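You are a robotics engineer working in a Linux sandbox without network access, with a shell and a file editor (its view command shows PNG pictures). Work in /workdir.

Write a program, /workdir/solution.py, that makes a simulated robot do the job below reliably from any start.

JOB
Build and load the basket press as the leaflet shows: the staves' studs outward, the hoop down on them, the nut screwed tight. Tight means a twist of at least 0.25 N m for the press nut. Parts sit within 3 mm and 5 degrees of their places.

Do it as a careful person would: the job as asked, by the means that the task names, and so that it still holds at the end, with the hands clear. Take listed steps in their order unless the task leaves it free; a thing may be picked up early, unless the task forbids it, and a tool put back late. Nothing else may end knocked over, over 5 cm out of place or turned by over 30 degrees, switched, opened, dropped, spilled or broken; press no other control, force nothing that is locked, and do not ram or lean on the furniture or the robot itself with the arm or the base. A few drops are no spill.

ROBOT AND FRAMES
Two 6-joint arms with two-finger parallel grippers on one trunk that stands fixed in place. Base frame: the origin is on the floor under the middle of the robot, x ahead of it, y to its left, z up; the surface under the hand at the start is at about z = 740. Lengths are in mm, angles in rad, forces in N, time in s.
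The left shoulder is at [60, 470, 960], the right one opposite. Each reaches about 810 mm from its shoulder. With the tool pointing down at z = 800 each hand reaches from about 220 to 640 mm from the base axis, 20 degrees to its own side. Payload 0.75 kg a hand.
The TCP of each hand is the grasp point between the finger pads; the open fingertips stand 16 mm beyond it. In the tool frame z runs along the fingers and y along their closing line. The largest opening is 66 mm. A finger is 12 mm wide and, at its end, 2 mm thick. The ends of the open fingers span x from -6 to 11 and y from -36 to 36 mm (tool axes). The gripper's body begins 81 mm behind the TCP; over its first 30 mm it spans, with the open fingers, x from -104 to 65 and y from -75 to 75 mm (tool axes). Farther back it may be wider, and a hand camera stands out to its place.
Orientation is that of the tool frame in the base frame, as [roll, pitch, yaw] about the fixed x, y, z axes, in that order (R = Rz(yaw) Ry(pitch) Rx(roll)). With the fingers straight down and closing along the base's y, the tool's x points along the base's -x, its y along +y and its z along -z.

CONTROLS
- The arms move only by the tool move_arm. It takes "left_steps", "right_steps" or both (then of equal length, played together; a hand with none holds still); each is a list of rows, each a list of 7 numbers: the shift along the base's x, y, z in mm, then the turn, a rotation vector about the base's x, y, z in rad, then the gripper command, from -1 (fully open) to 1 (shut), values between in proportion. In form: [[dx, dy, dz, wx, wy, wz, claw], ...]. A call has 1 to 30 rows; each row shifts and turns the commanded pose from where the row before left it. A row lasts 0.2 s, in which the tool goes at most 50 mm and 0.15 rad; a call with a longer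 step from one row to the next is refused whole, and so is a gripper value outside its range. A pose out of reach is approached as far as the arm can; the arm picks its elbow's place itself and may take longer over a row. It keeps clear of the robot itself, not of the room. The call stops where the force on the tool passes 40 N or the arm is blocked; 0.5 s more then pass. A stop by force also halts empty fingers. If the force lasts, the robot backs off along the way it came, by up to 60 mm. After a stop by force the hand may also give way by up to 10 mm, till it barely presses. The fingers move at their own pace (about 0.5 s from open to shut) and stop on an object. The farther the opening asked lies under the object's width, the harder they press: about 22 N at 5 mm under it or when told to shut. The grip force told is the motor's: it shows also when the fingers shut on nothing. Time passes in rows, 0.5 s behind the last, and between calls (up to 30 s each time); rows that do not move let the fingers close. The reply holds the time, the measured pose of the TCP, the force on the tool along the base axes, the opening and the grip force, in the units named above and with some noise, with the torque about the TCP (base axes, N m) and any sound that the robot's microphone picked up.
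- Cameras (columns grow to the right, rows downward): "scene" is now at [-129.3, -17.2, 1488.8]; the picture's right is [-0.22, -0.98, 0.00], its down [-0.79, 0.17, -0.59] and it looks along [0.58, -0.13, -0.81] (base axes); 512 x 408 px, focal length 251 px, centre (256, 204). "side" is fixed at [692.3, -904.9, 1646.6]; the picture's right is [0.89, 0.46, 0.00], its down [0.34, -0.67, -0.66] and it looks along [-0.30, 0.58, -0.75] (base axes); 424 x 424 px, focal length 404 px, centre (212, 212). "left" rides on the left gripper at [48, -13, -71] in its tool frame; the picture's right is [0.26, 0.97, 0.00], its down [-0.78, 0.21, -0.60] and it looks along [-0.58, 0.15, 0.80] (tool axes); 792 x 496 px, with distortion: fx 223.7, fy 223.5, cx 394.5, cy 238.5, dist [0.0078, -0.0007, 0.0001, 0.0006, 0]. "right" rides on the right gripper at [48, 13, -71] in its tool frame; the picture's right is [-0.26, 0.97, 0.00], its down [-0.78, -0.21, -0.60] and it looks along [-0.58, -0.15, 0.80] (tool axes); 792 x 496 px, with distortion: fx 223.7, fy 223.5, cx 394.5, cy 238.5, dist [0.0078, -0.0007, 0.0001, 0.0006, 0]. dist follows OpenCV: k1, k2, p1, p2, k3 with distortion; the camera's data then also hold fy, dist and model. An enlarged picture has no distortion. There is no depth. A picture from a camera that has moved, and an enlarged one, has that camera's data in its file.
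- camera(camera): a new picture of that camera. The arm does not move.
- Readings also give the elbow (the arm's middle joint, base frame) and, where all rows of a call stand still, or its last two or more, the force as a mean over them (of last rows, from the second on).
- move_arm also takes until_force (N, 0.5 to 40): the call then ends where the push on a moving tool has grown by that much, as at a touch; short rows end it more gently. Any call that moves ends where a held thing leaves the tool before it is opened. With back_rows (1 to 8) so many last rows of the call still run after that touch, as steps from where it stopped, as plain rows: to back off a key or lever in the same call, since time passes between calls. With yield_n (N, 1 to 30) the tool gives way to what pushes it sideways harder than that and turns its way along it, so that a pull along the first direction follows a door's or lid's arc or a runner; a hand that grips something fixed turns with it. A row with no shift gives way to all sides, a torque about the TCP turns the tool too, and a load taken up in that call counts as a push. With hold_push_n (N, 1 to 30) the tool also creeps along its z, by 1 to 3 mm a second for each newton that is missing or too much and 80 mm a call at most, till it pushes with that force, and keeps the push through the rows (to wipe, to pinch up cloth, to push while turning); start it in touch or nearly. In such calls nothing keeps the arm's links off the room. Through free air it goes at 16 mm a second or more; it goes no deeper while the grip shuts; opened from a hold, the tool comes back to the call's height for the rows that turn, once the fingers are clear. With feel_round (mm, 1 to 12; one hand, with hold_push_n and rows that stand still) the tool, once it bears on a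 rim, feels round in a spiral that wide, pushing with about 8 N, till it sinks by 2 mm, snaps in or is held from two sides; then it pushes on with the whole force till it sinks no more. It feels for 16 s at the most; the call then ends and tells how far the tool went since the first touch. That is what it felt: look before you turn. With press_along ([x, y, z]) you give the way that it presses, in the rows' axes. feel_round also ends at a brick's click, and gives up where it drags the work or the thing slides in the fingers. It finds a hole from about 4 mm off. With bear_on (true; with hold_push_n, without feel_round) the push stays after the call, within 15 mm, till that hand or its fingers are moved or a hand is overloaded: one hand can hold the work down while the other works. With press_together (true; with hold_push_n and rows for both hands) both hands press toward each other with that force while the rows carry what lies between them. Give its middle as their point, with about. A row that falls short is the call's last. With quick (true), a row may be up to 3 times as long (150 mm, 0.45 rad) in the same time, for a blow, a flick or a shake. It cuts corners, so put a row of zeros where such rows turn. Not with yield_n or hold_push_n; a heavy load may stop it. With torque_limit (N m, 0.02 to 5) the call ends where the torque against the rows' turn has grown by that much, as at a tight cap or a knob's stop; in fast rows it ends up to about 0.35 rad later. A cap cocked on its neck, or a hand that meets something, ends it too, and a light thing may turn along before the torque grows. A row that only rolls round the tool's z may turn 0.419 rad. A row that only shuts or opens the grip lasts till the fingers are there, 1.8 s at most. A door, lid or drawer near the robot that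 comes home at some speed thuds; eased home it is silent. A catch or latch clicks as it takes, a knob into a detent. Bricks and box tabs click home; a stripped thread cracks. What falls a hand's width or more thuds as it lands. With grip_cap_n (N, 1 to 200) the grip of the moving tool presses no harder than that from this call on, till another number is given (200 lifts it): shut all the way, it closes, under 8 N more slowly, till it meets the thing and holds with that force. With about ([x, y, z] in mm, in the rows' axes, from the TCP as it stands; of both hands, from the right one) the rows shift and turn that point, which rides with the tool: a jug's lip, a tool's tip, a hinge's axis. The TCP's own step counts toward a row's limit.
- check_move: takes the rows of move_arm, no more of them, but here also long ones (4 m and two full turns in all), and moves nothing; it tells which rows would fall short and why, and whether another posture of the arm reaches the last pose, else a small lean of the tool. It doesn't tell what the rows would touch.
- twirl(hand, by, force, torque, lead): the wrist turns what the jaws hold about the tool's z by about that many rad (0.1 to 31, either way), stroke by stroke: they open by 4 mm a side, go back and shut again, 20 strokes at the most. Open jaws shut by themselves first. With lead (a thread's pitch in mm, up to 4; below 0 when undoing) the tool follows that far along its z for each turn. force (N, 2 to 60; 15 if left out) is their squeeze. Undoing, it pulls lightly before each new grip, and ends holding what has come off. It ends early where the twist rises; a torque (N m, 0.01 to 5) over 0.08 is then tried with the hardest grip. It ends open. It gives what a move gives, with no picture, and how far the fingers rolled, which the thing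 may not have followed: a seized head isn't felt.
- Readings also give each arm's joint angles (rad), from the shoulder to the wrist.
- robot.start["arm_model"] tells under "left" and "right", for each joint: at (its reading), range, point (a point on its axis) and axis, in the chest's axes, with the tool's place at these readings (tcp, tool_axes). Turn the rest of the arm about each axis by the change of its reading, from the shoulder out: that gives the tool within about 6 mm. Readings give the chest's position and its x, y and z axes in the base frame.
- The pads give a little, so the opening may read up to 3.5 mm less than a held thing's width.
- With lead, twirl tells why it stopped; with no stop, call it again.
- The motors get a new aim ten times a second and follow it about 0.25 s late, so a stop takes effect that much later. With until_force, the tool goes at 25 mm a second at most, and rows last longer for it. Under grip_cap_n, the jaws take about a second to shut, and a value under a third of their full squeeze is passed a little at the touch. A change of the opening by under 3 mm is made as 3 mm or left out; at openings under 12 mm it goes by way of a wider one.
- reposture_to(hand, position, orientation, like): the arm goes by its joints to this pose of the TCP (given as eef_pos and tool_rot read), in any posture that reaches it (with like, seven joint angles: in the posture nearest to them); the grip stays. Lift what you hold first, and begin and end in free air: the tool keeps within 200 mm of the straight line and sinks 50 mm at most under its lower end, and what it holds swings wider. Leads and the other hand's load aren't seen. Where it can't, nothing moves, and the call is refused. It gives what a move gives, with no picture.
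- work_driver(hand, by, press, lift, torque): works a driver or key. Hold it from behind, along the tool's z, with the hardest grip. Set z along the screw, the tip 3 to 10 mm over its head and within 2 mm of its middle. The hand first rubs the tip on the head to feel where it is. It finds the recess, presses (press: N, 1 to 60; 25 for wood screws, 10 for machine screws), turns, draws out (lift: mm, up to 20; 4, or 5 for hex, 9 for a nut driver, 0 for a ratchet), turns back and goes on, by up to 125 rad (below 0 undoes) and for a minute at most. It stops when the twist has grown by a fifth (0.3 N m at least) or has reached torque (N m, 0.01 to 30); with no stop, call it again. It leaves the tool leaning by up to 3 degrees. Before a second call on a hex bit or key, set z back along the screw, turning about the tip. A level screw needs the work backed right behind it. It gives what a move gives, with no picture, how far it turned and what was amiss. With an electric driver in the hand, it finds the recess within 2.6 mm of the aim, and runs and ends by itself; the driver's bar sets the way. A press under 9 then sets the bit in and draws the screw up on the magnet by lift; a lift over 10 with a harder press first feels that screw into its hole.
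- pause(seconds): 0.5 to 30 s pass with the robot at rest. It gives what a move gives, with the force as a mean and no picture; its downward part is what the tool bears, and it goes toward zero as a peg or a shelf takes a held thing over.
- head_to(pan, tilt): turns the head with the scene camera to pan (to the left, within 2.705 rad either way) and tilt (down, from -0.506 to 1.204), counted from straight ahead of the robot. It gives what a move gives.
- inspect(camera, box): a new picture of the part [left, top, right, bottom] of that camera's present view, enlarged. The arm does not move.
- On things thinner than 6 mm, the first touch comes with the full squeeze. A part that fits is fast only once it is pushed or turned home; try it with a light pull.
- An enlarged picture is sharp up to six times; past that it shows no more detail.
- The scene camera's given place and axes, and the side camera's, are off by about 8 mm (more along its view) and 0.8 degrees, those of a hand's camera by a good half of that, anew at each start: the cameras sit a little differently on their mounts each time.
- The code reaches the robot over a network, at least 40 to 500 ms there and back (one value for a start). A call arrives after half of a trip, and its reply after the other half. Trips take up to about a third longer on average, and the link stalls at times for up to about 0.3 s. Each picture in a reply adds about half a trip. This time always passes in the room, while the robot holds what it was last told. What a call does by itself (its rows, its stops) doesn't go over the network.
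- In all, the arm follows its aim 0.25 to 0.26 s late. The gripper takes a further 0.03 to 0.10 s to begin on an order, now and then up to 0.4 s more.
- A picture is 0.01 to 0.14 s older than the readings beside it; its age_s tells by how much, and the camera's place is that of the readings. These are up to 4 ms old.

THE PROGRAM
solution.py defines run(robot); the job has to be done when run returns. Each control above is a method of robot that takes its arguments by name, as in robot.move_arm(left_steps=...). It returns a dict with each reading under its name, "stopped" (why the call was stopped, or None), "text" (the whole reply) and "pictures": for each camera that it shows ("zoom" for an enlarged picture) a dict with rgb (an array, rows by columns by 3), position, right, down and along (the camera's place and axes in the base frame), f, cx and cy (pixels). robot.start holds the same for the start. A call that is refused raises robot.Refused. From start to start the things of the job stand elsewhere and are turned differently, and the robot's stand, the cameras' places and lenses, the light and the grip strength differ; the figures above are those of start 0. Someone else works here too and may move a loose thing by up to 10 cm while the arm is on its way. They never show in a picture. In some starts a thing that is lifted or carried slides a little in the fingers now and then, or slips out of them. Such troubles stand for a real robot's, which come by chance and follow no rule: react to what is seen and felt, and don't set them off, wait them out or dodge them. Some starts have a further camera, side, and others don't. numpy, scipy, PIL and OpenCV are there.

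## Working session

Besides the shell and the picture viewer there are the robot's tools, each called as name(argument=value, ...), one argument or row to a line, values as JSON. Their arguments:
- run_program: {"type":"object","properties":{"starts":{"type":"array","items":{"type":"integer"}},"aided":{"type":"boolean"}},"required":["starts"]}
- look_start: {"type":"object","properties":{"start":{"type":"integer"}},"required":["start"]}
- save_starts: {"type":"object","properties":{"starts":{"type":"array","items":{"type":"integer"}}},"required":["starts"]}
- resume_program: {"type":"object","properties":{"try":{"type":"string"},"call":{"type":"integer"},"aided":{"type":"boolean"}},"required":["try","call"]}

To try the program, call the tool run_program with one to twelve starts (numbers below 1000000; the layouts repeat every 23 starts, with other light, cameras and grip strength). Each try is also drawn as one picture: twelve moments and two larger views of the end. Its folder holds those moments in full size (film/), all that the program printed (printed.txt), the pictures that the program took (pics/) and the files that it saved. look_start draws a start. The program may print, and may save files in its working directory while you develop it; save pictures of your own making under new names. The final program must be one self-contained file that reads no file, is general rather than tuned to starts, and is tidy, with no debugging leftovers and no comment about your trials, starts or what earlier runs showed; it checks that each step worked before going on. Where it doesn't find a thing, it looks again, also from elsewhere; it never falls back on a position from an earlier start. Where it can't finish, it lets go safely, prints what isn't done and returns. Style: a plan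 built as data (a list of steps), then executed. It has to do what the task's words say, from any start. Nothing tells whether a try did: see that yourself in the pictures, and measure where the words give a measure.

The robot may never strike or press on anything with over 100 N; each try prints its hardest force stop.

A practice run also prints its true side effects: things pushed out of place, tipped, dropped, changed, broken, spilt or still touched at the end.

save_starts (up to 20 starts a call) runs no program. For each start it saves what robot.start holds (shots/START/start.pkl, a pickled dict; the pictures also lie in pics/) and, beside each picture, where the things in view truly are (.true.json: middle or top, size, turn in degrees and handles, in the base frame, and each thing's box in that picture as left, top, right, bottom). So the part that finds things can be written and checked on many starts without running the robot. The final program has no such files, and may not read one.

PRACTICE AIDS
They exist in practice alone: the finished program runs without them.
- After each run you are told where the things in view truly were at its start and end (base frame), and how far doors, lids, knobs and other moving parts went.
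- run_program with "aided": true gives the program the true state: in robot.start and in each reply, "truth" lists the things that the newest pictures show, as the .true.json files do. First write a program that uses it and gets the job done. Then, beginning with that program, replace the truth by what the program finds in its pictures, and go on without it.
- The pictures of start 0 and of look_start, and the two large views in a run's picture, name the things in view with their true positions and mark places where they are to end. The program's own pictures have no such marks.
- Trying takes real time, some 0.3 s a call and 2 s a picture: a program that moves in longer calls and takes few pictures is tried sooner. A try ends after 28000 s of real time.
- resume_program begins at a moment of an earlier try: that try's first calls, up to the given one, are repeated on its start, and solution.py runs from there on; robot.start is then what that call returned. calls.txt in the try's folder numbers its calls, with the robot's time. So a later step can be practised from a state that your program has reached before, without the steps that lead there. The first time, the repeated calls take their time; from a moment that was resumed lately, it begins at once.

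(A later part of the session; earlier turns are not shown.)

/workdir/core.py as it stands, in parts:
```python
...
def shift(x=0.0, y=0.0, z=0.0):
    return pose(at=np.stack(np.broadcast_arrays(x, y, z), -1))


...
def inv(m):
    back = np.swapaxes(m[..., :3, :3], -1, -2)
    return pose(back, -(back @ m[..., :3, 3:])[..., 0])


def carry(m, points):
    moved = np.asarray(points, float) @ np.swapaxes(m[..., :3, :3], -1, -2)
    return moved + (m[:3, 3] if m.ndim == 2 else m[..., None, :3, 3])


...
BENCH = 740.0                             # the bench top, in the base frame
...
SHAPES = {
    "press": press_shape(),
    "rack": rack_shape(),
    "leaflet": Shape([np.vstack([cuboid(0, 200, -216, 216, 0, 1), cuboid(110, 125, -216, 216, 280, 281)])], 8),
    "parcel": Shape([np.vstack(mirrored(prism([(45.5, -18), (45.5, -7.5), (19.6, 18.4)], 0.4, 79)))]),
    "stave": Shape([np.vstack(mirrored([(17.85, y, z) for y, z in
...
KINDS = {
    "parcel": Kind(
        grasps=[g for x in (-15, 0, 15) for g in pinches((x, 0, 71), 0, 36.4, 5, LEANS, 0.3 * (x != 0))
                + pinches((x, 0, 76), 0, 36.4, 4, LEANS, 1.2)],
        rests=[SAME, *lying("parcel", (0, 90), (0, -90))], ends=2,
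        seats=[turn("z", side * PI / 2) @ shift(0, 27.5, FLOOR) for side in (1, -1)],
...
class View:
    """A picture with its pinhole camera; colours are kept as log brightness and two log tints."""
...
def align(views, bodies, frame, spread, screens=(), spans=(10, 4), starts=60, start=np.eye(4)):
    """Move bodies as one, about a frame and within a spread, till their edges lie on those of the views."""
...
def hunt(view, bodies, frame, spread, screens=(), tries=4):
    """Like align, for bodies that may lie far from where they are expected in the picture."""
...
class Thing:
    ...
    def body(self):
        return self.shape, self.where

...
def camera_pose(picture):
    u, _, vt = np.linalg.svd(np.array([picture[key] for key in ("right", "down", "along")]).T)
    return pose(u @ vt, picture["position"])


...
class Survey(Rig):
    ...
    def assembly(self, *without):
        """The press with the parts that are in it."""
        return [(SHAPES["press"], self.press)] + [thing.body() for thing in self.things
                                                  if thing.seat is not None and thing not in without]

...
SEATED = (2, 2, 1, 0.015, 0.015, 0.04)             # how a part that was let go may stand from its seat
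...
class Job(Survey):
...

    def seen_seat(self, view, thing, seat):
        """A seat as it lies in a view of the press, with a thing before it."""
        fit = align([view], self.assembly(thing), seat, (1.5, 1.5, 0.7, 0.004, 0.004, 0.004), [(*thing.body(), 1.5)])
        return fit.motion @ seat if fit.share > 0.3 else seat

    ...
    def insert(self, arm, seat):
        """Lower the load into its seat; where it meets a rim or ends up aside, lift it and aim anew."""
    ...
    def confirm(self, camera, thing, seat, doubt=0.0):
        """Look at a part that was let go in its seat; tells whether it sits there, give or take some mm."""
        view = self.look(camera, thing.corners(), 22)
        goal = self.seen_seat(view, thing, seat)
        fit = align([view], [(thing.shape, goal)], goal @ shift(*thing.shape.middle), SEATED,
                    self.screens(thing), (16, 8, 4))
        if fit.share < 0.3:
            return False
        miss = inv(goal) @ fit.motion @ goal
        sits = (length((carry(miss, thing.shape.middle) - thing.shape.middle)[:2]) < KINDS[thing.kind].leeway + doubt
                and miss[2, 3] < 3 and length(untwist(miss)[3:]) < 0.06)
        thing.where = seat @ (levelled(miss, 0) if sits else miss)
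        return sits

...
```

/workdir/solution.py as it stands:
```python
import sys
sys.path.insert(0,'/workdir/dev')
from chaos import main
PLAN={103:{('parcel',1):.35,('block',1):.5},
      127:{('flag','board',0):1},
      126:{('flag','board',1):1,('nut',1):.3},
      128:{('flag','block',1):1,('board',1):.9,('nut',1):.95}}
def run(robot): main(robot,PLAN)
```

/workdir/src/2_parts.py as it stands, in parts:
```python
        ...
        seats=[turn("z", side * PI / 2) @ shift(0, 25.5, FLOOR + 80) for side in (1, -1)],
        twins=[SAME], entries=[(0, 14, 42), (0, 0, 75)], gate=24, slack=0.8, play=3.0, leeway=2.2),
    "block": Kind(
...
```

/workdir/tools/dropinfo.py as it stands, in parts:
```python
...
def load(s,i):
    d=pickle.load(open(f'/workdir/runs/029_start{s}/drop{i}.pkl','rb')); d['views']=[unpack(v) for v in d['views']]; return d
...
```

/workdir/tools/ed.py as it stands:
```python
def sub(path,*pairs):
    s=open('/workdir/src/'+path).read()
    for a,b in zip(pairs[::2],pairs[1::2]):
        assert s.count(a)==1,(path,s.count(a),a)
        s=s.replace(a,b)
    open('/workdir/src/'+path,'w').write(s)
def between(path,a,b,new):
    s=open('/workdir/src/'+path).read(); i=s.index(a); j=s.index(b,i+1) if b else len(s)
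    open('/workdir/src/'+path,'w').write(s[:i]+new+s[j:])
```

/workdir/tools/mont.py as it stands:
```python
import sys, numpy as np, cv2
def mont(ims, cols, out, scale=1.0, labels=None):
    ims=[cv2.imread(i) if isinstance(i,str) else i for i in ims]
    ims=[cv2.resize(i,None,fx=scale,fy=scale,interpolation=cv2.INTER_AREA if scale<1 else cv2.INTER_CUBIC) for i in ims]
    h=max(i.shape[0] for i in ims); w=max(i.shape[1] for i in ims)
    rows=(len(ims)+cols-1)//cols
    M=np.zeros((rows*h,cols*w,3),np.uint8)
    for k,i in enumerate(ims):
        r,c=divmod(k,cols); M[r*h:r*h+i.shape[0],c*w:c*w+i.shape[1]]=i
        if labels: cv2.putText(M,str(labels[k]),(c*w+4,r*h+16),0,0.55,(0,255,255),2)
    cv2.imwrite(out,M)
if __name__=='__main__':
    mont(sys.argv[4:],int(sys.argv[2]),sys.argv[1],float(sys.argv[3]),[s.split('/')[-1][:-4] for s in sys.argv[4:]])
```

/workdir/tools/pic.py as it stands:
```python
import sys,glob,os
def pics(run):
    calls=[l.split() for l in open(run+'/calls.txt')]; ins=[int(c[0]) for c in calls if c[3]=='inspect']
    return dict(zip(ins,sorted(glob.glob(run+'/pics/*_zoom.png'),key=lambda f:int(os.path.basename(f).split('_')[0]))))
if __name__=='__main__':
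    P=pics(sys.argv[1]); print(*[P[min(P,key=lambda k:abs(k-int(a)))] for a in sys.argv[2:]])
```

View /tmp/m.png

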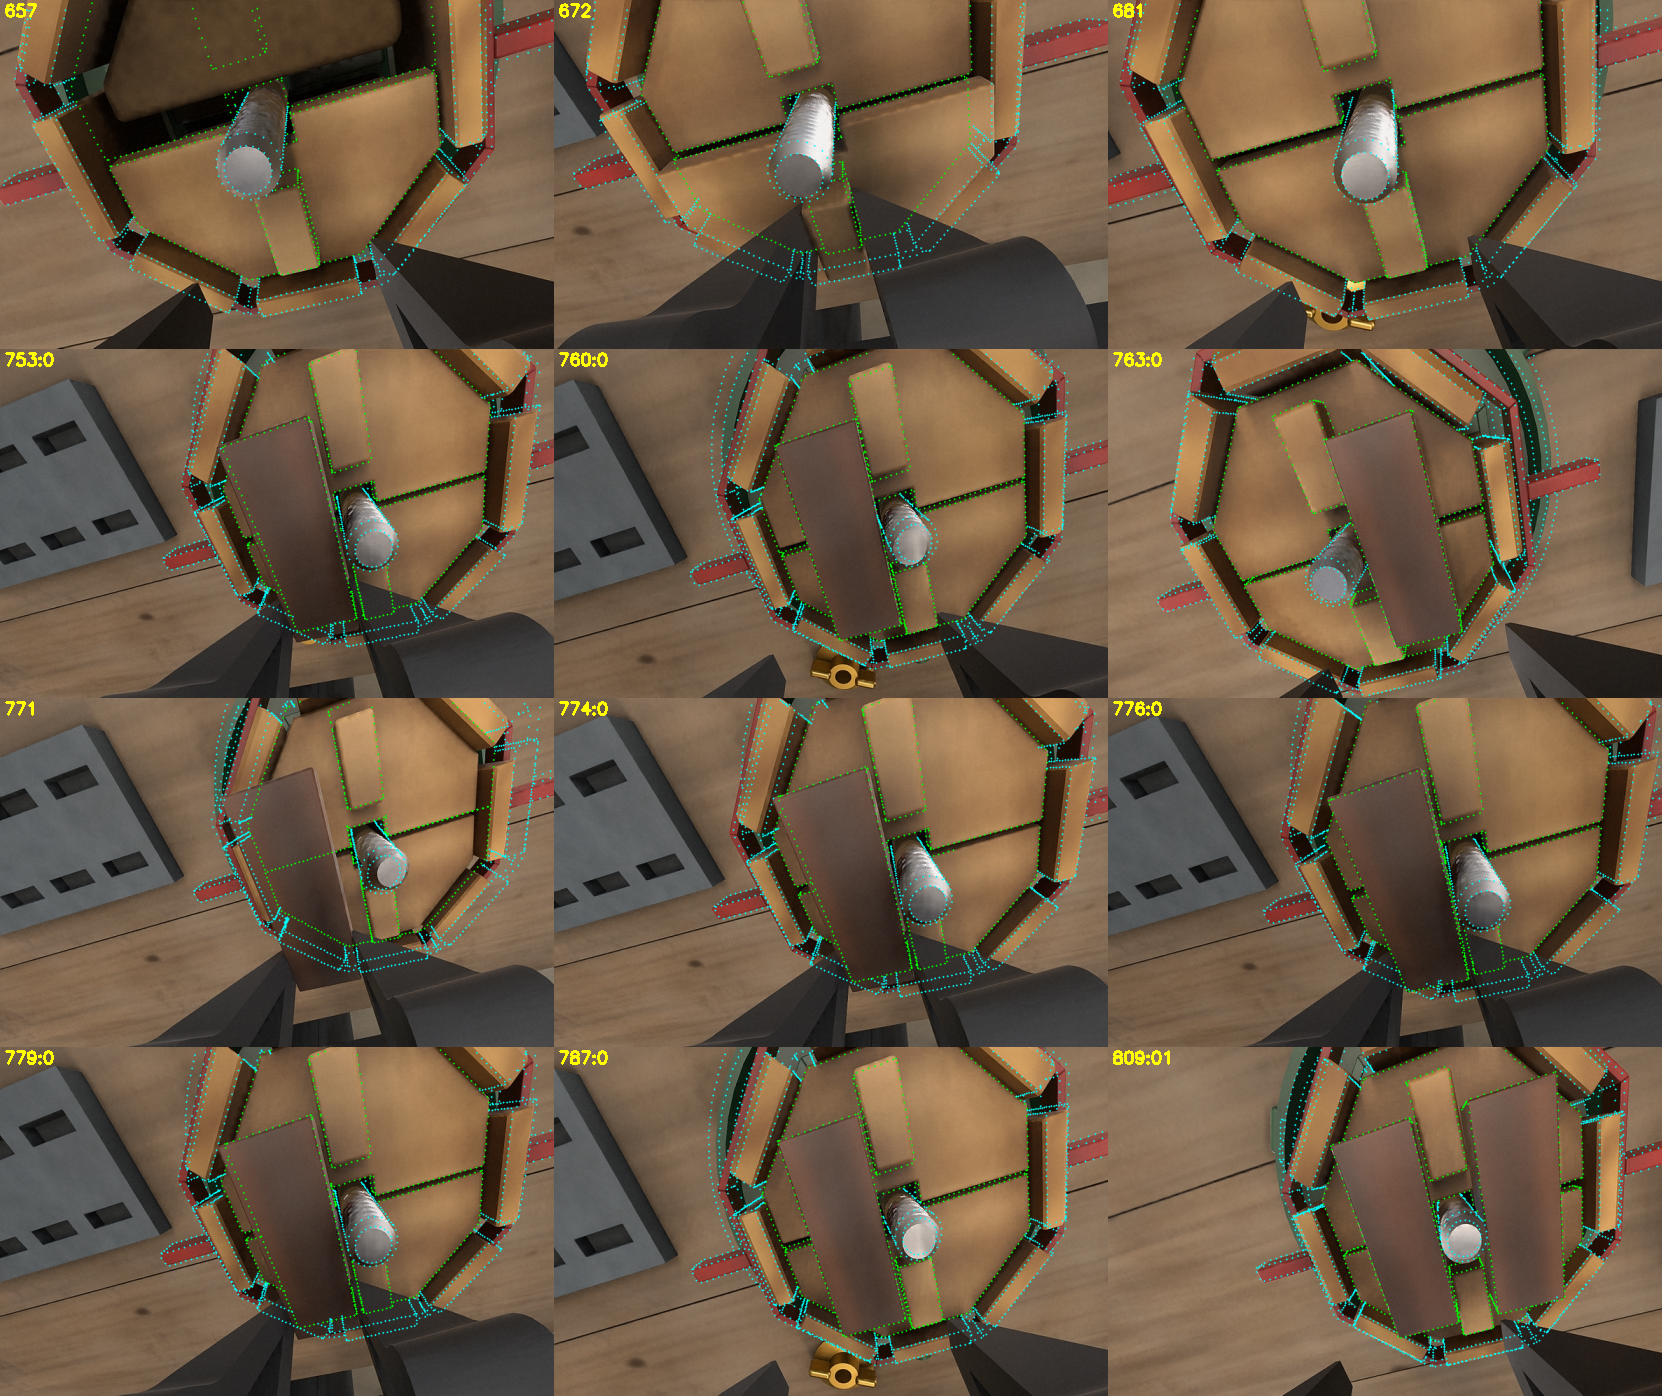

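```bash
cd /workdir && python3 - <<'E'
import sys; sys.path.insert(0,'tools')
from ed import *
sub('2_parts.py','gate=24, slack=0.8, play=3.0, leeway=2.2','gate=24, slack=0.8, play=3.0, leeway=1.9')
E
bash tools/build.sh; awk 'length>120' core.py; cp core.py solution.py; cp core.py dev/core_v3.py; python3 -c "import solution; print(len(solution.PLAN))"
cat > tools/score.py <<'E'
"""Offline: errors of pasted true end positions (stdin), about the nut's axis or a given one."""
import sys,re,numpy as np
for line in sys.stdin:
    T=[(n.split()[-1],np.array(eval(p)),float(a)) for n,p,a in re.findall(r'(\w+ \w+) middle (\[.*?\]), turned (\S+) deg',line)]
    if not T: continue
    c=[p for n,p,a in T if n=='nut'][0][:2]; out={}
    for n,p,a in T:
        d=p[:2]-c; step=45 if n=='stave' else 90; ang=np.radians(round(np.degrees(np.arctan2(d[1],d[0]))/step)*step)
        r={'stave':59.5,'parcel':27.5,'board':25.5,'block':21.3}.get(n,0)
        e=np.hypot(*(d-r*np.array([np.cos(ang),np.sin(ang)]))); t=0 if n=='nut' else abs((a+22.5)%45-22.5)
        out[n]=np.maximum(out.get(n,0),(e,t))
    print({k:(round(v[0],1),v[1]) for k,v in out.items()})
E
```

```text
21
```

run_program(
  starts=[130,131,132,133],
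)

```text
start 130: the program ran to its end; ended at 1460 s after 707 calls; force stops 0; side effects: none; picture: runs/049_start130/film.png
truly, at the start (base frame, mm): oak stave middle [429.0, 127.0, 792.0], turned 146.0 degrees; oak stave middle [308.0, -43.0, 792.0], turned -142.0 degrees; oak stave middle [666.0, -66.0, 792.0], turned 157.0 degrees; oak stave middle [318.0, -134.0, 792.0], turned 176.0 degrees; oak stave middle [399.0, 197.0, 792.0], turned 143.0 degrees; oak stave middle [561.0, -89.0, 792.0], turned 80.0 degrees; oak stave middle [293.0, 11.0, 792.0], turned -165.0 degrees; oak stave middle [458.0, -2.0, 792.0], turned -86.0 degrees; iron hoop middle [607.0, -570.0, 748.0], turned 96.0 degrees; pomace parcel middle [396.0, -13.0, 780.0], turned -70.0 degrees; half board middle [368.0, -342.0, 753.0], turned -95.0 degrees; press block middle [311.0, -573.0, 753.0], turned 60.0 degrees; pomace parcel middle [660.0, -176.0, 780.0], turned -106.0 degrees; half board middle [455.0, -485.0, 753.0], turned 5.0 degrees; press block middle [593.0, -321.0, 753.0], turned 84.0 degrees; press nut middle [314.0, 145.0, 756.0], turned -28.0 degrees
truly, at the end (base frame, mm): oak stave middle [480.0, -259.0, 842.0], turned 0.0 degrees; oak stave middle [522.0, -159.0, 842.0], turned 135.0 degrees; oak stave middle [438.0, -242.0, 842.0], turned -45.0 degrees; oak stave middle [480.0, -141.0, 842.0], turned -180.0 degrees; oak stave middle [421.0, -200.0, 842.0], turned -90.0 degrees; oak stave middle [539.0, -200.0, 842.0], turned 90.0 degrees; oak stave middle [522.0, -242.0, 842.0], turned 45.0 degrees; oak stave middle [438.0, -159.0, 842.0], turned -135.0 degrees; iron hoop middle [481.0, -199.0, 872.0], turned 91.0 degrees; pomace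 parcel middle [508.0, -200.0, 830.0], turned -90.0 degrees; half board middle [455.0, -200.0, 883.0], turned 90.0 degrees; press block middle [479.0, -179.0, 895.0], turned -90.0 degrees; pomace parcel middle [452.0, -200.0, 830.0], turned 90.0 degrees; half board middle [506.0, -200.0, 883.0], turned -90.0 degrees; press block middle [481.0, -222.0, 895.0], turned 90.0 degrees; press nut middle [480.0, -200.0, 924.0], turned 18.0 degrees
The press is built and the nut is tight.

start 131: the program ran to its end; ended at 1512 s after 770 calls; force stops 0; side effects: none; picture: runs/049_start131/film.png
truly, at the start (base frame, mm): oak stave middle [447.0, 106.0, 792.0], turned -77.0 degrees; oak stave middle [370.0, -101.0, 792.0], turned 168.0 degrees; oak stave middle [519.0, 290.0, 792.0], turned -125.0 degrees; oak stave middle [330.0, -35.0, 792.0], turned 30.0 degrees; oak stave middle [645.0, 254.0, 792.0], turned -179.0 degrees; oak stave middle [437.0, -4.0, 792.0], turned -69.0 degrees; oak stave middle [653.0, 111.0, 792.0], turned 7.0 degrees; oak stave middle [561.0, -28.0, 792.0], turned 128.0 degrees; iron hoop middle [533.0, -391.0, 748.0], turned -175.0 degrees; pomace parcel middle [362.0, 99.0, 780.0], turned 1.0 degrees; half board middle [358.0, -295.0, 753.0], turned 117.0 degrees; press block middle [405.0, -628.0, 753.0], turned 148.0 degrees; pomace parcel middle [332.0, 218.0, 780.0], turned 127.0 degrees; half board middle [374.0, -492.0, 753.0], turned -107.0 degrees; press block middle [521.0, -600.0, 753.0], turned 113.0 degrees; press nut middle [339.0, -185.0, 756.0], turned -104.0 degrees
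truly, at the end (base frame, mm): oak stave middle [522.0, -192.0, 842.0], turned 45.0 degrees; oak stave middle [522.0, -109.0, 842.0], turned 135.0 degrees; oak stave middle [438.0, -108.0, 842.0], turned -135.0 degrees; oak stave middle [539.0, -150.0, 842.0], turned 90.0 degrees; oak stave middle [480.0, -210.0, 842.0], turned 0.0 degrees; oak stave middle [480.0, -91.0, 842.0], turned -180.0 degrees; oak stave middle [420.0, -150.0, 842.0], turned -90.0 degrees; oak stave middle [438.0, -192.0, 842.0], turned -46.0 degrees; iron hoop middle [480.0, -151.0, 872.0], turned -90.0 degrees; pomace parcel middle [507.0, -151.0, 830.0], turned -90.0 degrees; half board middle [454.0, -150.0, 883.0], turned 90.0 degrees; press block middle [481.0, -172.0, 895.0], turned -91.0 degrees; pomace parcel middle [452.0, -151.0, 830.0], turned 89.0 degrees; half board middle [506.0, -149.0, 883.0], turned -90.0 degrees; press block middle [480.0, -129.0, 895.0], turned -90.0 degrees; press nut middle [480.0, -150.0, 924.0], turned -101.0 degrees
The press is built and the nut is tight.

start 132: the program ran to its end; ended at 1332 s after 630 calls; force stops 0; side effects: none; picture: runs/049_start132/film.png
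truly, at the start (base frame, mm): oak stave middle [596.0, 46.0, 792.0], turned 147.0 degrees; oak stave middle [592.0, 136.0, 792.0], turned 64.0 degrees; oak stave middle [251.0, 58.0, 792.0], turned -124.0 degrees; oak stave middle [371.0, 94.0, 792.0], turned 79.0 degrees; oak stave middle [265.0, -8.0, 792.0], turned -38.0 degrees; oak stave middle [298.0, -205.0, 792.0], turned -129.0 degrees; oak stave middle [490.0, -138.0, 792.0], turned -170.0 degrees; oak stave middle [579.0, -79.0, 792.0], turned 173.0 degrees; iron hoop middle [549.0, -524.0, 748.0], turned 10.0 degrees; pomace parcel middle [320.0, -312.0, 780.0], turned -118.0 degrees; half board middle [337.0, -724.0, 753.0], turned 179.0 degrees; press block middle [309.0, -593.0, 753.0], turned -111.0 degrees; pomace parcel middle [360.0, -77.0, 780.0], turned -131.0 degrees; half board middle [367.0, -466.0, 753.0], turned 108.0 degrees; press block middle [577.0, -657.0, 753.0], turned -84.0 degrees; press nut middle [580.0, -160.0, 756.0], turned 115.0 degrees
truly, at the end (base frame, mm): oak stave middle [371.0, -250.0, 842.0], turned -90.0 degrees; oak stave middle [388.0, -292.0, 842.0], turned -45.0 degrees; oak stave middle [490.0, -250.0, 842.0], turned 90.0 degrees; oak stave middle [430.0, -310.0, 842.0], turned 0.0 degrees; oak stave middle [472.0, -292.0, 842.0], turned 45.0 degrees; oak stave middle [430.0, -191.0, 842.0], turned 180.0 degrees; oak stave middle [472.0, -208.0, 842.0], turned 135.0 degrees; oak stave middle [388.0, -208.0, 842.0], turned -135.0 degrees; iron hoop middle [430.0, -249.0, 872.0], turned 90.0 degrees; pomace parcel middle [457.0, -251.0, 830.0], turned -88.0 degrees; half board middle [458.0, -251.0, 883.0], turned -90.0 degrees; press block middle [430.0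, -228.0, 895.0], turned 90.0 degrees; pomace parcel middle [402.0, -249.0, 830.0], turned 90.0 degrees; half board middle [405.0, -250.0, 883.0], turned 90.0 degrees; press block middle [430.0, -272.0, 895.0], turned 89.0 degrees; press nut middle [430.0, -250.0, 924.0], turned 104.0 degrees
The press is built and the nut is tight.

start 133: the program ran to its end; ended at 1522 s after 773 calls; force stops 0; side effects: none; picture: runs/049_start133/film.png
truly, at the start (base frame, mm): oak stave middle [457.0, -39.0, 792.0], turned -70.0 degrees; oak stave middle [333.0, 78.0, 792.0], turned -121.0 degrees; oak stave middle [348.0, 201.0, 792.0], turned 33.0 degrees; oak stave middle [634.0, -72.0, 792.0], turned -163.0 degrees; oak stave middle [323.0, -93.0, 792.0], turned -10.0 degrees; oak stave middle [666.0, 145.0, 792.0], turned -100.0 degrees; oak stave middle [586.0, 49.0, 792.0], turned -136.0 degrees; oak stave middle [513.0, -65.0, 792.0], turned 59.0 degrees; iron hoop middle [502.0, -388.0, 748.0], turned 129.0 degrees; pomace parcel middle [275.0, -163.0, 780.0], turned -2.0 degrees; half board middle [290.0, -343.0, 753.0], turned 156.0 degrees; press block middle [619.0, -591.0, 753.0], turned -93.0 degrees; pomace parcel middle [353.0, 293.0, 780.0], turned -22.0 degrees; half board middle [291.0, -507.0, 753.0], turned -66.0 degrees; press block middle [506.0, -608.0, 753.0], turned 9.0 degrees; press nut middle [265.0, 15.0, 756.0], turned -102.0 degrees
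truly, at the end (base frame, mm): oak stave middle [430.0, -209.0, 842.0], turned 0.0 degrees; oak stave middle [472.0, -192.0, 842.0], turned 45.0 degrees; oak stave middle [388.0, -109.0, 842.0], turned -135.0 degrees; oak stave middle [472.0, -108.0, 842.0], turned 136.0 degrees; oak stave middle [490.0, -151.0, 842.0], turned 90.0 degrees; oak stave middle [388.0, -192.0, 842.0], turned -45.0 degrees; oak stave middle [371.0, -150.0, 842.0], turned -90.0 degrees; oak stave middle [430.0, -91.0, 842.0], turned -179.0 degrees; iron hoop middle [430.0, -151.0, 872.0], turned 91.0 degrees; pomace parcel middle [458.0, -151.0, 830.0], turned -90.0 degrees; half board middle [406.0, -150.0, 883.0], turned 90.0 degrees; press block middle [430.0, -170.0, 895.0], turned 90.0 degrees; pomace parcel middle [403.0, -150.0, 830.0], turned 90.0 degrees; half board middle [457.0, -150.0, 883.0], turned -90.0 degrees; press block middle [429.0, -130.0, 895.0], turned 90.0 degrees; press nut middle [430.0, -150.0, 924.0], turned 170.0 degrees
The press is built and the nut is tight.
```

```bash
cd /workdir && python3 - <<'E'
import sys; sys.path.insert(0,'tools')
from pic import pics
from mont import mont
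P=pics('runs/049_start132'); K=sorted(P)[-62:-12]
mont([P[k] for k in K],10,'/tmp/m.png',0.25,[P[k].split('/')[-1][:3] for k in K])
E
```

```text
(no output)
```

View /tmp/m.png

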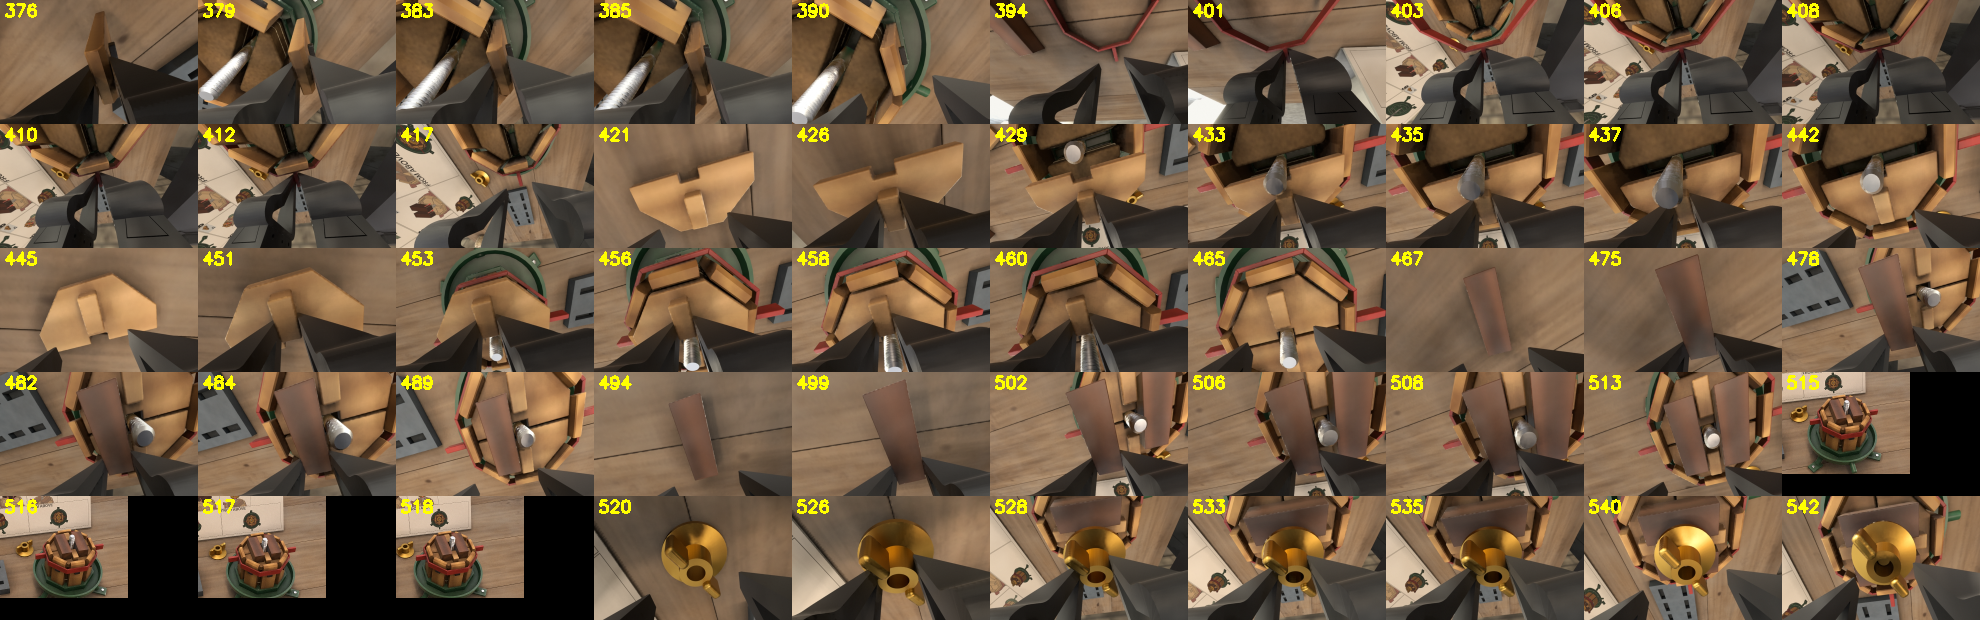

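```bash
cd /workdir && OMP_NUM_THREADS=1 python3 tools/trace.py runs/049_start132 430 -250 442 460 465 478 489:0 502:0 513:01 516:01 517:01
```

```text
442 press 0.43 | board@[-25.   0.] d=[ 0.3 -3.5] 0.3° 0.42/102 | board@[25.  0.] d=[-1.  0.] 0.5° 0.72/171
460 press 0.40 | board@[-25.   0.] d=[ 1.5 -0.3] -0.3° 0.59/205 | board@[25.  0.] d=[ 1.3 -1.1] -1.0° 0.18/140
465 press 0.46 | board@[-25.   0.] d=[-0.2 -0.3] 0.1° 0.64/237 | board@[25.  0.] d=[ 1.6 -0.8] -0.3° 0.49/127
478 press 0.26 | board@[-25.   0.] d=[-0.1 -1.4] 0.1° 0.47/196 | board@[25.  0.] d=[ 1.2 -1.8] 0.0° 0.51/145
489 press 0.47 | board@[-25.   0.] d=[-0.  -0.6] 0.1° 0.67/175 | board@[25.  0.] d=[ 1.4 -1.1] -0.2° 0.72/139 | block@[-0. 21.] d=[-0.7 -0.3] 0.6° 0.66/102
502 press 0.27 | board@[-25.   0.] d=[ 0.7 -0.2] -0.2° 0.47/126 | board@[25.  0.] d=[ 2.1 -0.5] -0.5° 0.35/171 | block@[-0. 21.] d=[0.2 0.9] 0.2° 0.70/84
513 press 0.47 | board@[-25.   0.] d=[ 0.6 -0.3] 0.2° 0.74/136 | board@[25.  0.] d=[ 1.5 -0.5] -1.1° 0.55/144 | block@[-0. 21.] d=[-0.1  0.4] 0.5° 0.62/110 | block@[  0. -21.] d=[-0.2 -0.5] -0.4° 0.65/114
516 press 0.72 | board@[-25.   0.] d=[ 0.6 -0.1] 0.8° 0.79/82 | board@[25.  0.] d=[ 1.7 -0.7] -0.1° 0.90/46 | block@[-0. 21.] d=[-0.2  0.2] 0.3° 0.75/130 | block@[  0. -21.] d=[-0.7 -0.6] -0.8° 0.79/107
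517 press 0.72 | board@[-25.   0.] d=[ 0.4 -0.2] 0.4° 0.79/84 | board@[25.  0.] d=[ 1.7 -0.7] -0.1° 0.91/46 | block@[-0. 21.] d=[-0.2  0.2] 0.3° 0.78/130 | block@[  0. -21.] d=[-0.6 -0.7] -0.7° 0.79/107
```

View /tmp/m.png

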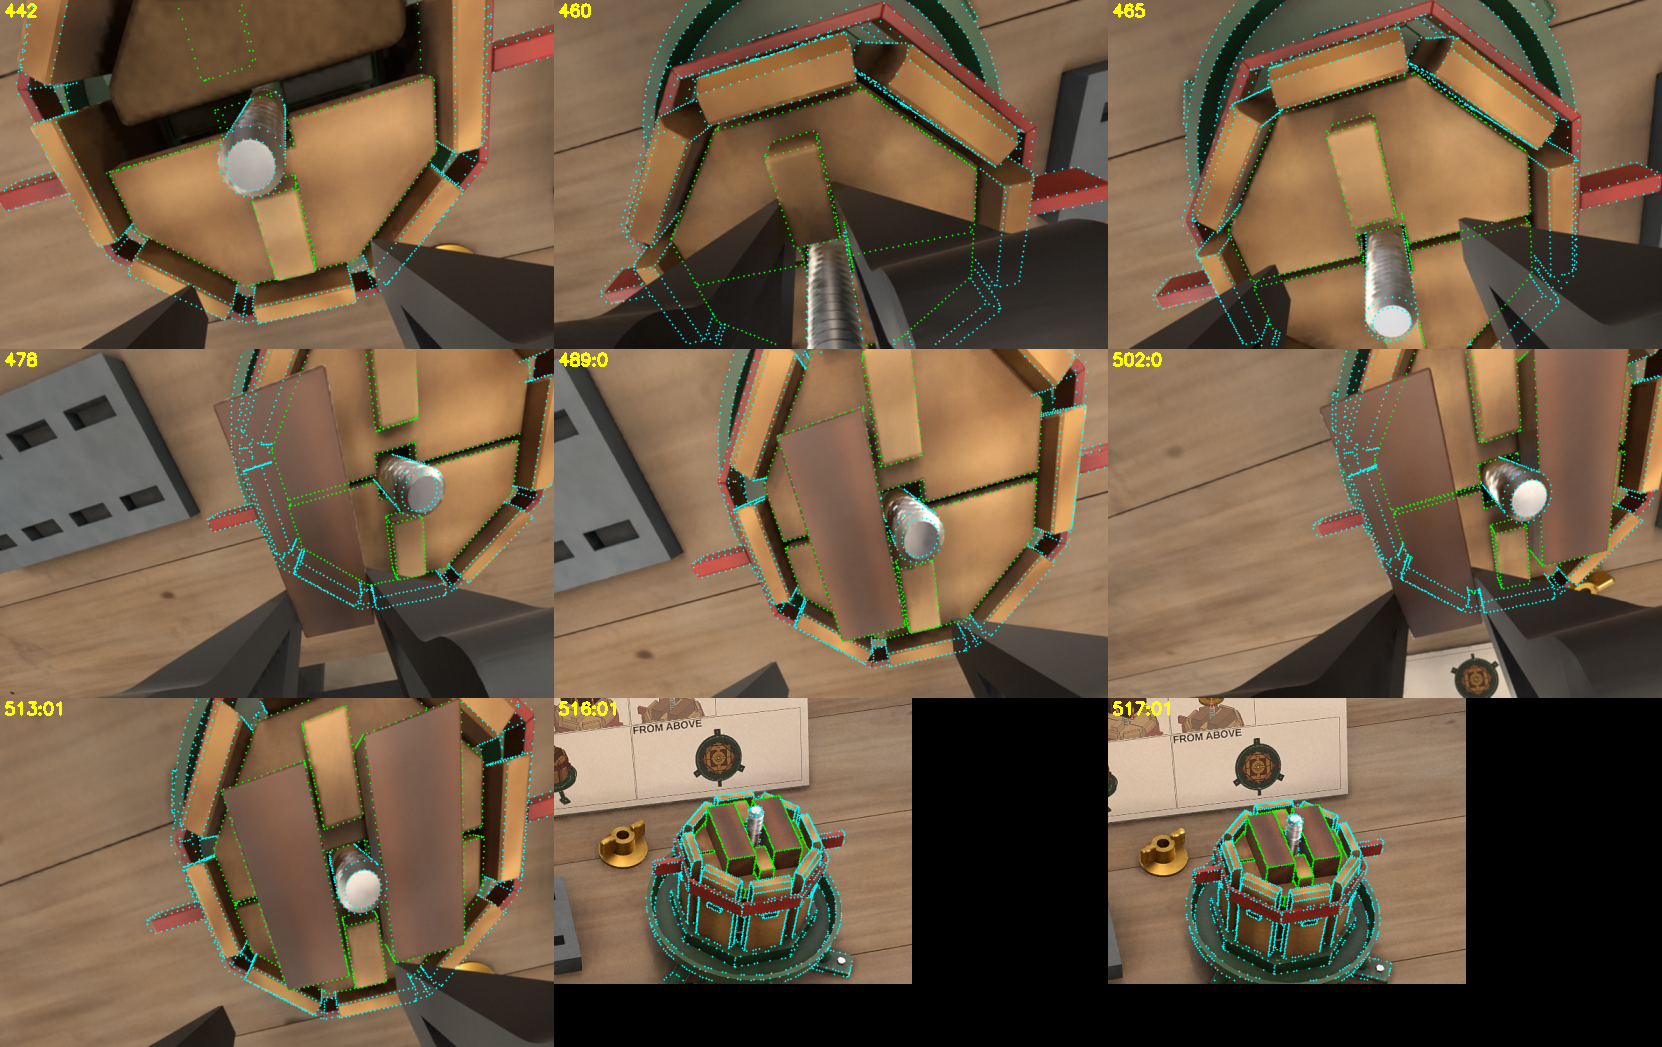

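```bash
cd /workdir && cat > /tmp/headbias.py <<'E'
import sys,json,glob; sys.path[:0]=['/workdir','/workdir/tools']
from core import *
# run, axis, near board, far board, +y block, -y block (true, at the end)
D=[('047_start126',430,-150,(405,-150),(456,-149),(430,-128),(431,-171)),
('047_start127',480,-50,(453,-46),(505,-50),(481,-26),(480,-71)),
('047_start128',430,-200,(403,-200),(456,-199),(431,-178),(430,-221)),
('047_start129',430,-150,(405,-150),(455,-149),(430,-128),(430,-172)),
('048_start103',430,-150,(406,-150),(458,-150),(431,-128),(430,-171)),
('048_start126',430,-150,(404,-150),(455,-150),(430,-130),(430,-172)),
('048_start127',480,-50,(455,-51),(507,-51),(481,-28),(480,-71)),
('048_start128',430,-200,(403,-200),(455,-199),(428,-179),(430,-222)),
('049_start130',480,-200,(455,-200),(506,-200),(479,-179),(481,-222)),
('049_start131',480,-150,(454,-150),(506,-149),(480,-129),(481,-172)),
('049_start132',430,-250,(405,-250),(458,-251),(430,-228),(430,-272)),
('049_start133',430,-150,(406,-150),(457,-150),(429,-130),(430,-170))]
E={}
for run,px,py,*T in D:
    press=shift(px,py,BENCH)
    seats=lambda k:[(SHAPES[k],press@s) for s in KINDS[k].seats]
    L=sorted((int(f.split('/')[-1].split('_')[0]),f) for f in glob.glob(f'/workdir/runs/{run}/pics/*_zoom.json'))
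    f=[f for n,f in L if json.load(open(f))['position'][0]<50][-1]; d=json.load(open(f)); rgb=cv2.imread(f[:-4]+'png')[...,::-1].copy()
    cam=camera_pose({k:np.array(d[k]) for k in('right','down','along','position')}); mk=lambda c:View(rgb,d['f'],(d['cx']-.5,d['cy']-.5),c)
    P=[(SHAPES['press'],press)]; base=seats('parcel')+seats('stave')+seats('hoop'); top=seats('board')+seats('block')
    fit=hunt(mk(cam),P+base+top,press@shift(z=100),(9,9,9,.015,.015,.015),tries=8); cam=inv(fit.motion)@cam
    for mode in ('all','press'):
        out=[]
        for (s,w),t in zip(top,T):
            rest=base+[b for b in top if b[1] is not w]; v=mk(cam)
            if mode=='all': g=align([v],P+rest,w,(1.5,1.5,.7,.004,.004,.004),[(s,w,1.5)])
            else: g=align([v],P,w,(1.5,1.5,.7,.004,.004,.004),[(s,w,1.5)]+[(*b,1.0) for b in rest])
            goal=g.motion@w
            h=align([v],[(s,goal)],goal@shift(*s.middle),SEATED,[(*b,.5) for b in P+rest],(16,8,4))
            m=carry(inv(g.motion)@h.motion@goal,s.middle)[:2]
            e=m-t; out.append(e); E.setdefault(mode,[]).append(e)
        print(run,mode,'%.2f/%d'%(g.share,g.count),*[e.round(1) for e in out])
for k,e in E.items(): e=np.array(e).reshape(-1,4,2); print(k,'mean',e.mean(0).round(2).tolist(),'rms',np.sqrt((e**2).mean(0)).round(2).tolist())
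E
OMP_NUM_THREADS=1 python3 /tmp/headbias.py
```

```text
047_start126 all 0.71/1907 [-0.2  0. ] [-0.  -0.3] [-0.7  0.4] [-0.1 -0.3]
047_start126 press 0.78/385 [0.  0.1] [ 0.1 -0.3] [-0.4  0.4] [ 0.1 -0.2]
047_start127 all 0.57/2016 [ 1.7 -1.4] [ 0.8 -1.2] [-0.  -1.4] [ 0.7 -0.9]
047_start127 press 0.71/386 [ 1.1 -0.8] [ 0.6 -0.4] [-0.8 -0.9] [0.2 0.1]
047_start128 all 0.69/1871 [0.4 0. ] [-0.4 -0.5] [-0.8 -0.2] [0.2 0.3]
047_start128 press 0.72/380 [0.8 0.2] [-0.1 -0.4] [-0.6 -0.1] [0.6 0.4]
047_start129 all 0.70/1905 [-0.2  0.1] [0.1 0.2] [-0.   0.3] [ 0.3 -0.1]
047_start129 press 0.79/390 [0.2 0.1] [0.3 0.3] [0.2 0.2] [0.6 0. ]
048_start103 all 0.66/1896 [-1.   0.1] [-0.9 -0.1] [-0.4 -0.6] [-0.3  0.1]
048_start103 press 0.76/387 [-0.3  0.4] [-0.3  0.2] [ 0.1 -0.2] [0.6 0.5]
048_start126 all 0.73/1907 [0.4 0.2] [0.2 0.2] [-0.5  0.6] [ 0.5 -0.1]
048_start126 press 0.78/388 [0.7 0.1] [0.4 0.1] [-0.3  0.9] [ 0.8 -0.1]
048_start127 all 0.69/2011 [-0.2  0.1] [-0.4  0.5] [-1.2  0.1] [ 0.3 -0.1]
048_start127 press 0.78/376 [0.1 0. ] [-0.1  0.3] [-0.9 -0.1] [ 0.7 -0.3]
048_start128 all 0.67/1874 [ 0.6 -0.1] [ 0.3 -0.4] [0.6 0.8] [0.1 0.1]
048_start128 press 0.72/384 [ 0.9 -0.3] [ 0.2 -0.7] [0.9 0.5] [ 0.3 -0. ]
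049_start130 all 0.67/1859 [-0.1  0.3] [-0.3 -0.1] [-0.1 -0.5] [0.2 0.6]
049_start130 press 0.72/388 [0.4 0.2] [0.2 0.1] [ 0.4 -0.4] [0.6 0.6]
049_start131 all 0.70/1912 [1.  0.4] [-0.1  0.1] [0.6 0.3] [0.5 0.7]
049_start131 press 0.76/385 [1.2 0.4] [0.1 0. ] [0.8 0.4] [0.7 0.8]
049_start132 all 0.72/1870 [-0.  -0.3] [-0.9  0.3] [-0.6 -0.4] [-0.1  0. ]
049_start132 press 0.81/373 [ 0.4 -0.1] [-0.6  0.5] [-0.2 -0.3] [0.3 0.2]
049_start133 all 0.71/1894 [-0.1  0.2] [-0.1  0.3] [0.3 0.1] [0.9 0. ]
049_start133 press 0.79/377 [0.1 0. ] [0.1 0.3] [0.5 0.1] [ 1.2 -0.2]
all mean [[0.18, -0.03], [-0.14, -0.08], [-0.24, -0.05], [0.27, 0.03]] rms [[0.69, 0.45], [0.5, 0.45], [0.59, 0.59], [0.42, 0.4]]
press mean [[0.47, 0.02], [0.07, -0.01], [-0.02, 0.05], [0.56, 0.15]] rms [[0.64, 0.32], [0.32, 0.35], [0.59, 0.46], [0.63, 0.35]]
```

```bash
cd /workdir && python3 - <<'E'
import glob,re,numpy as np
R={}
for f in sorted(glob.glob('runs/0[2-4]*/log.txt')):
    kind=None; last=None; offs=[]
    for l in open(f):
        m=re.match(r'== \d+ (\w+) (\d)',l)
        if m: kind,seat=m.group(1),int(m.group(2)); offs=[]
        m=re.search(r'off \[(.*?)\]',l)
        if m: offs.append(np.array(m.group(1).split(),float))
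        m=re.search(r'sits \w+ \[(.*?)\]',l)
        if m and kind:
            if len(offs)>=3: R.setdefault((kind,seat if kind in('board','parcel') else 0),[]).append((*np.array(m.group(1).split(),float)[:2],*offs[-1][:2],*offs[-2][:2],*offs[-3][:2],len(offs)))
            kind=None
for k,v in sorted(R.items()):
    v=np.array(v); print(k,len(v),'mean',v.mean(0).round(2),'sd',v.std(0).round(2))
E
```

```text
('block', 0) 84 mean [ 0.07 -0.05  0.09 -0.02 -0.13  0.13 -1.32 -0.09  3.79] sd [ 0.82  0.86  0.63  0.65  1.46  1.22 10.29  1.29  1.75]
('board', 0) 35 mean [-0.3  -0.13 -0.08 -0.01  0.03  0.07 -0.11  0.02  4.34] sd [0.69 0.6  0.7  0.61 0.69 0.63 0.49 0.58 1.12]
('board', 1) 35 mean [-0.17 -0.02 -0.13  0.08  0.2  -0.18  0.16 -0.28  4.17] sd [0.67 0.73 0.62 0.71 0.74 0.62 0.64 0.52 0.74]
('hoop', 0) 34 mean [-0.1   0.09 -0.11  0.11 -0.02  0.06  0.1  -0.06  5.  ] sd [0.6  0.61 0.65 0.66 0.6  0.82 0.79 0.85 0.  ]
('nut', 0) 34 mean [ 0.06 -0.06  0.07 -0.03 -0.06 -0.05 -0.1   0.09  3.  ] sd [0.3  0.23 0.3  0.29 0.42 0.36 1.34 1.18 0.  ]
('parcel', 0) 36 mean [ 0.47 -0.19  0.24 -0.18 -0.09  0.1   0.35 13.73  3.5 ] sd [0.73 0.55 0.46 0.5  1.05 0.74 1.78 6.71 1.19]
('parcel', 1) 38 mean [ 0.19  0.09  0.12  0.11  0.71 -0.27  1.13  9.69  3.95] sd [0.58 0.73 0.5  0.6  1.08 0.81 1.61 7.47 1.43]
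('stave', 0) 281 mean [ 1.500e-01 -6.000e-02  4.000e-02 -1.000e-02 -4.000e-02 -8.000e-02
 -1.700e-01  1.548e+01  3.430e+00] sd [0.6  0.26 0.85 0.5  0.96 0.52 1.7  6.53 1.53]
```

```bash
cd /workdir && python3 - <<'E'
import sys; sys.path.insert(0,'tools')
from ed import *
sub('2_parts.py','gate=24, slack=0.8, play=3.0, leeway=1.9','gate=24, slack=0.8, play=3.0, leeway=1.9, berth=0.5')
sub('9_job.py','''    def seen_seat(self, view, thing, seat):
        """A seat as it lies in a view of the press, with a thing before it."""
        fit = align([view], self.assembly(thing), seat, (1.5, 1.5, 0.7, 0.004, 0.004, 0.004), [(*thing.body(), 1.5)])
''','''    def seen_seat(self, view, thing, seat, bare=False):
        """A seat as it lies in a view with a thing before it, going by the press and, unless bare, the parts in it."""
        press, *parts = self.assembly(thing)
        screens = [(*thing.body(), 1.5)] + [(*body, 1.0) for body in parts if bare]
        fit = align([view], [press] if bare else [press, *parts], seat, (1.5, 1.5, 0.7, 0.004, 0.004, 0.004), screens)
''','goal = self.seen_seat(view, thing, seat)','goal = self.seen_seat(view, thing, seat, camera is self.scene)')
E
bash tools/build.sh; awk 'length>120' core.py; OMP_NUM_THREADS=1 python3 tools/smoke.py runs/028_start99 99 2>&1 | tail -3
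```

```text
Trouble: the nut has seized above the blocks
The press is built and the nut is tight.
703 calls 92s
```

```bash
cd /workdir && cp core.py solution.py && cp core.py dev/core_v4.py
```

```text
(no output)
```

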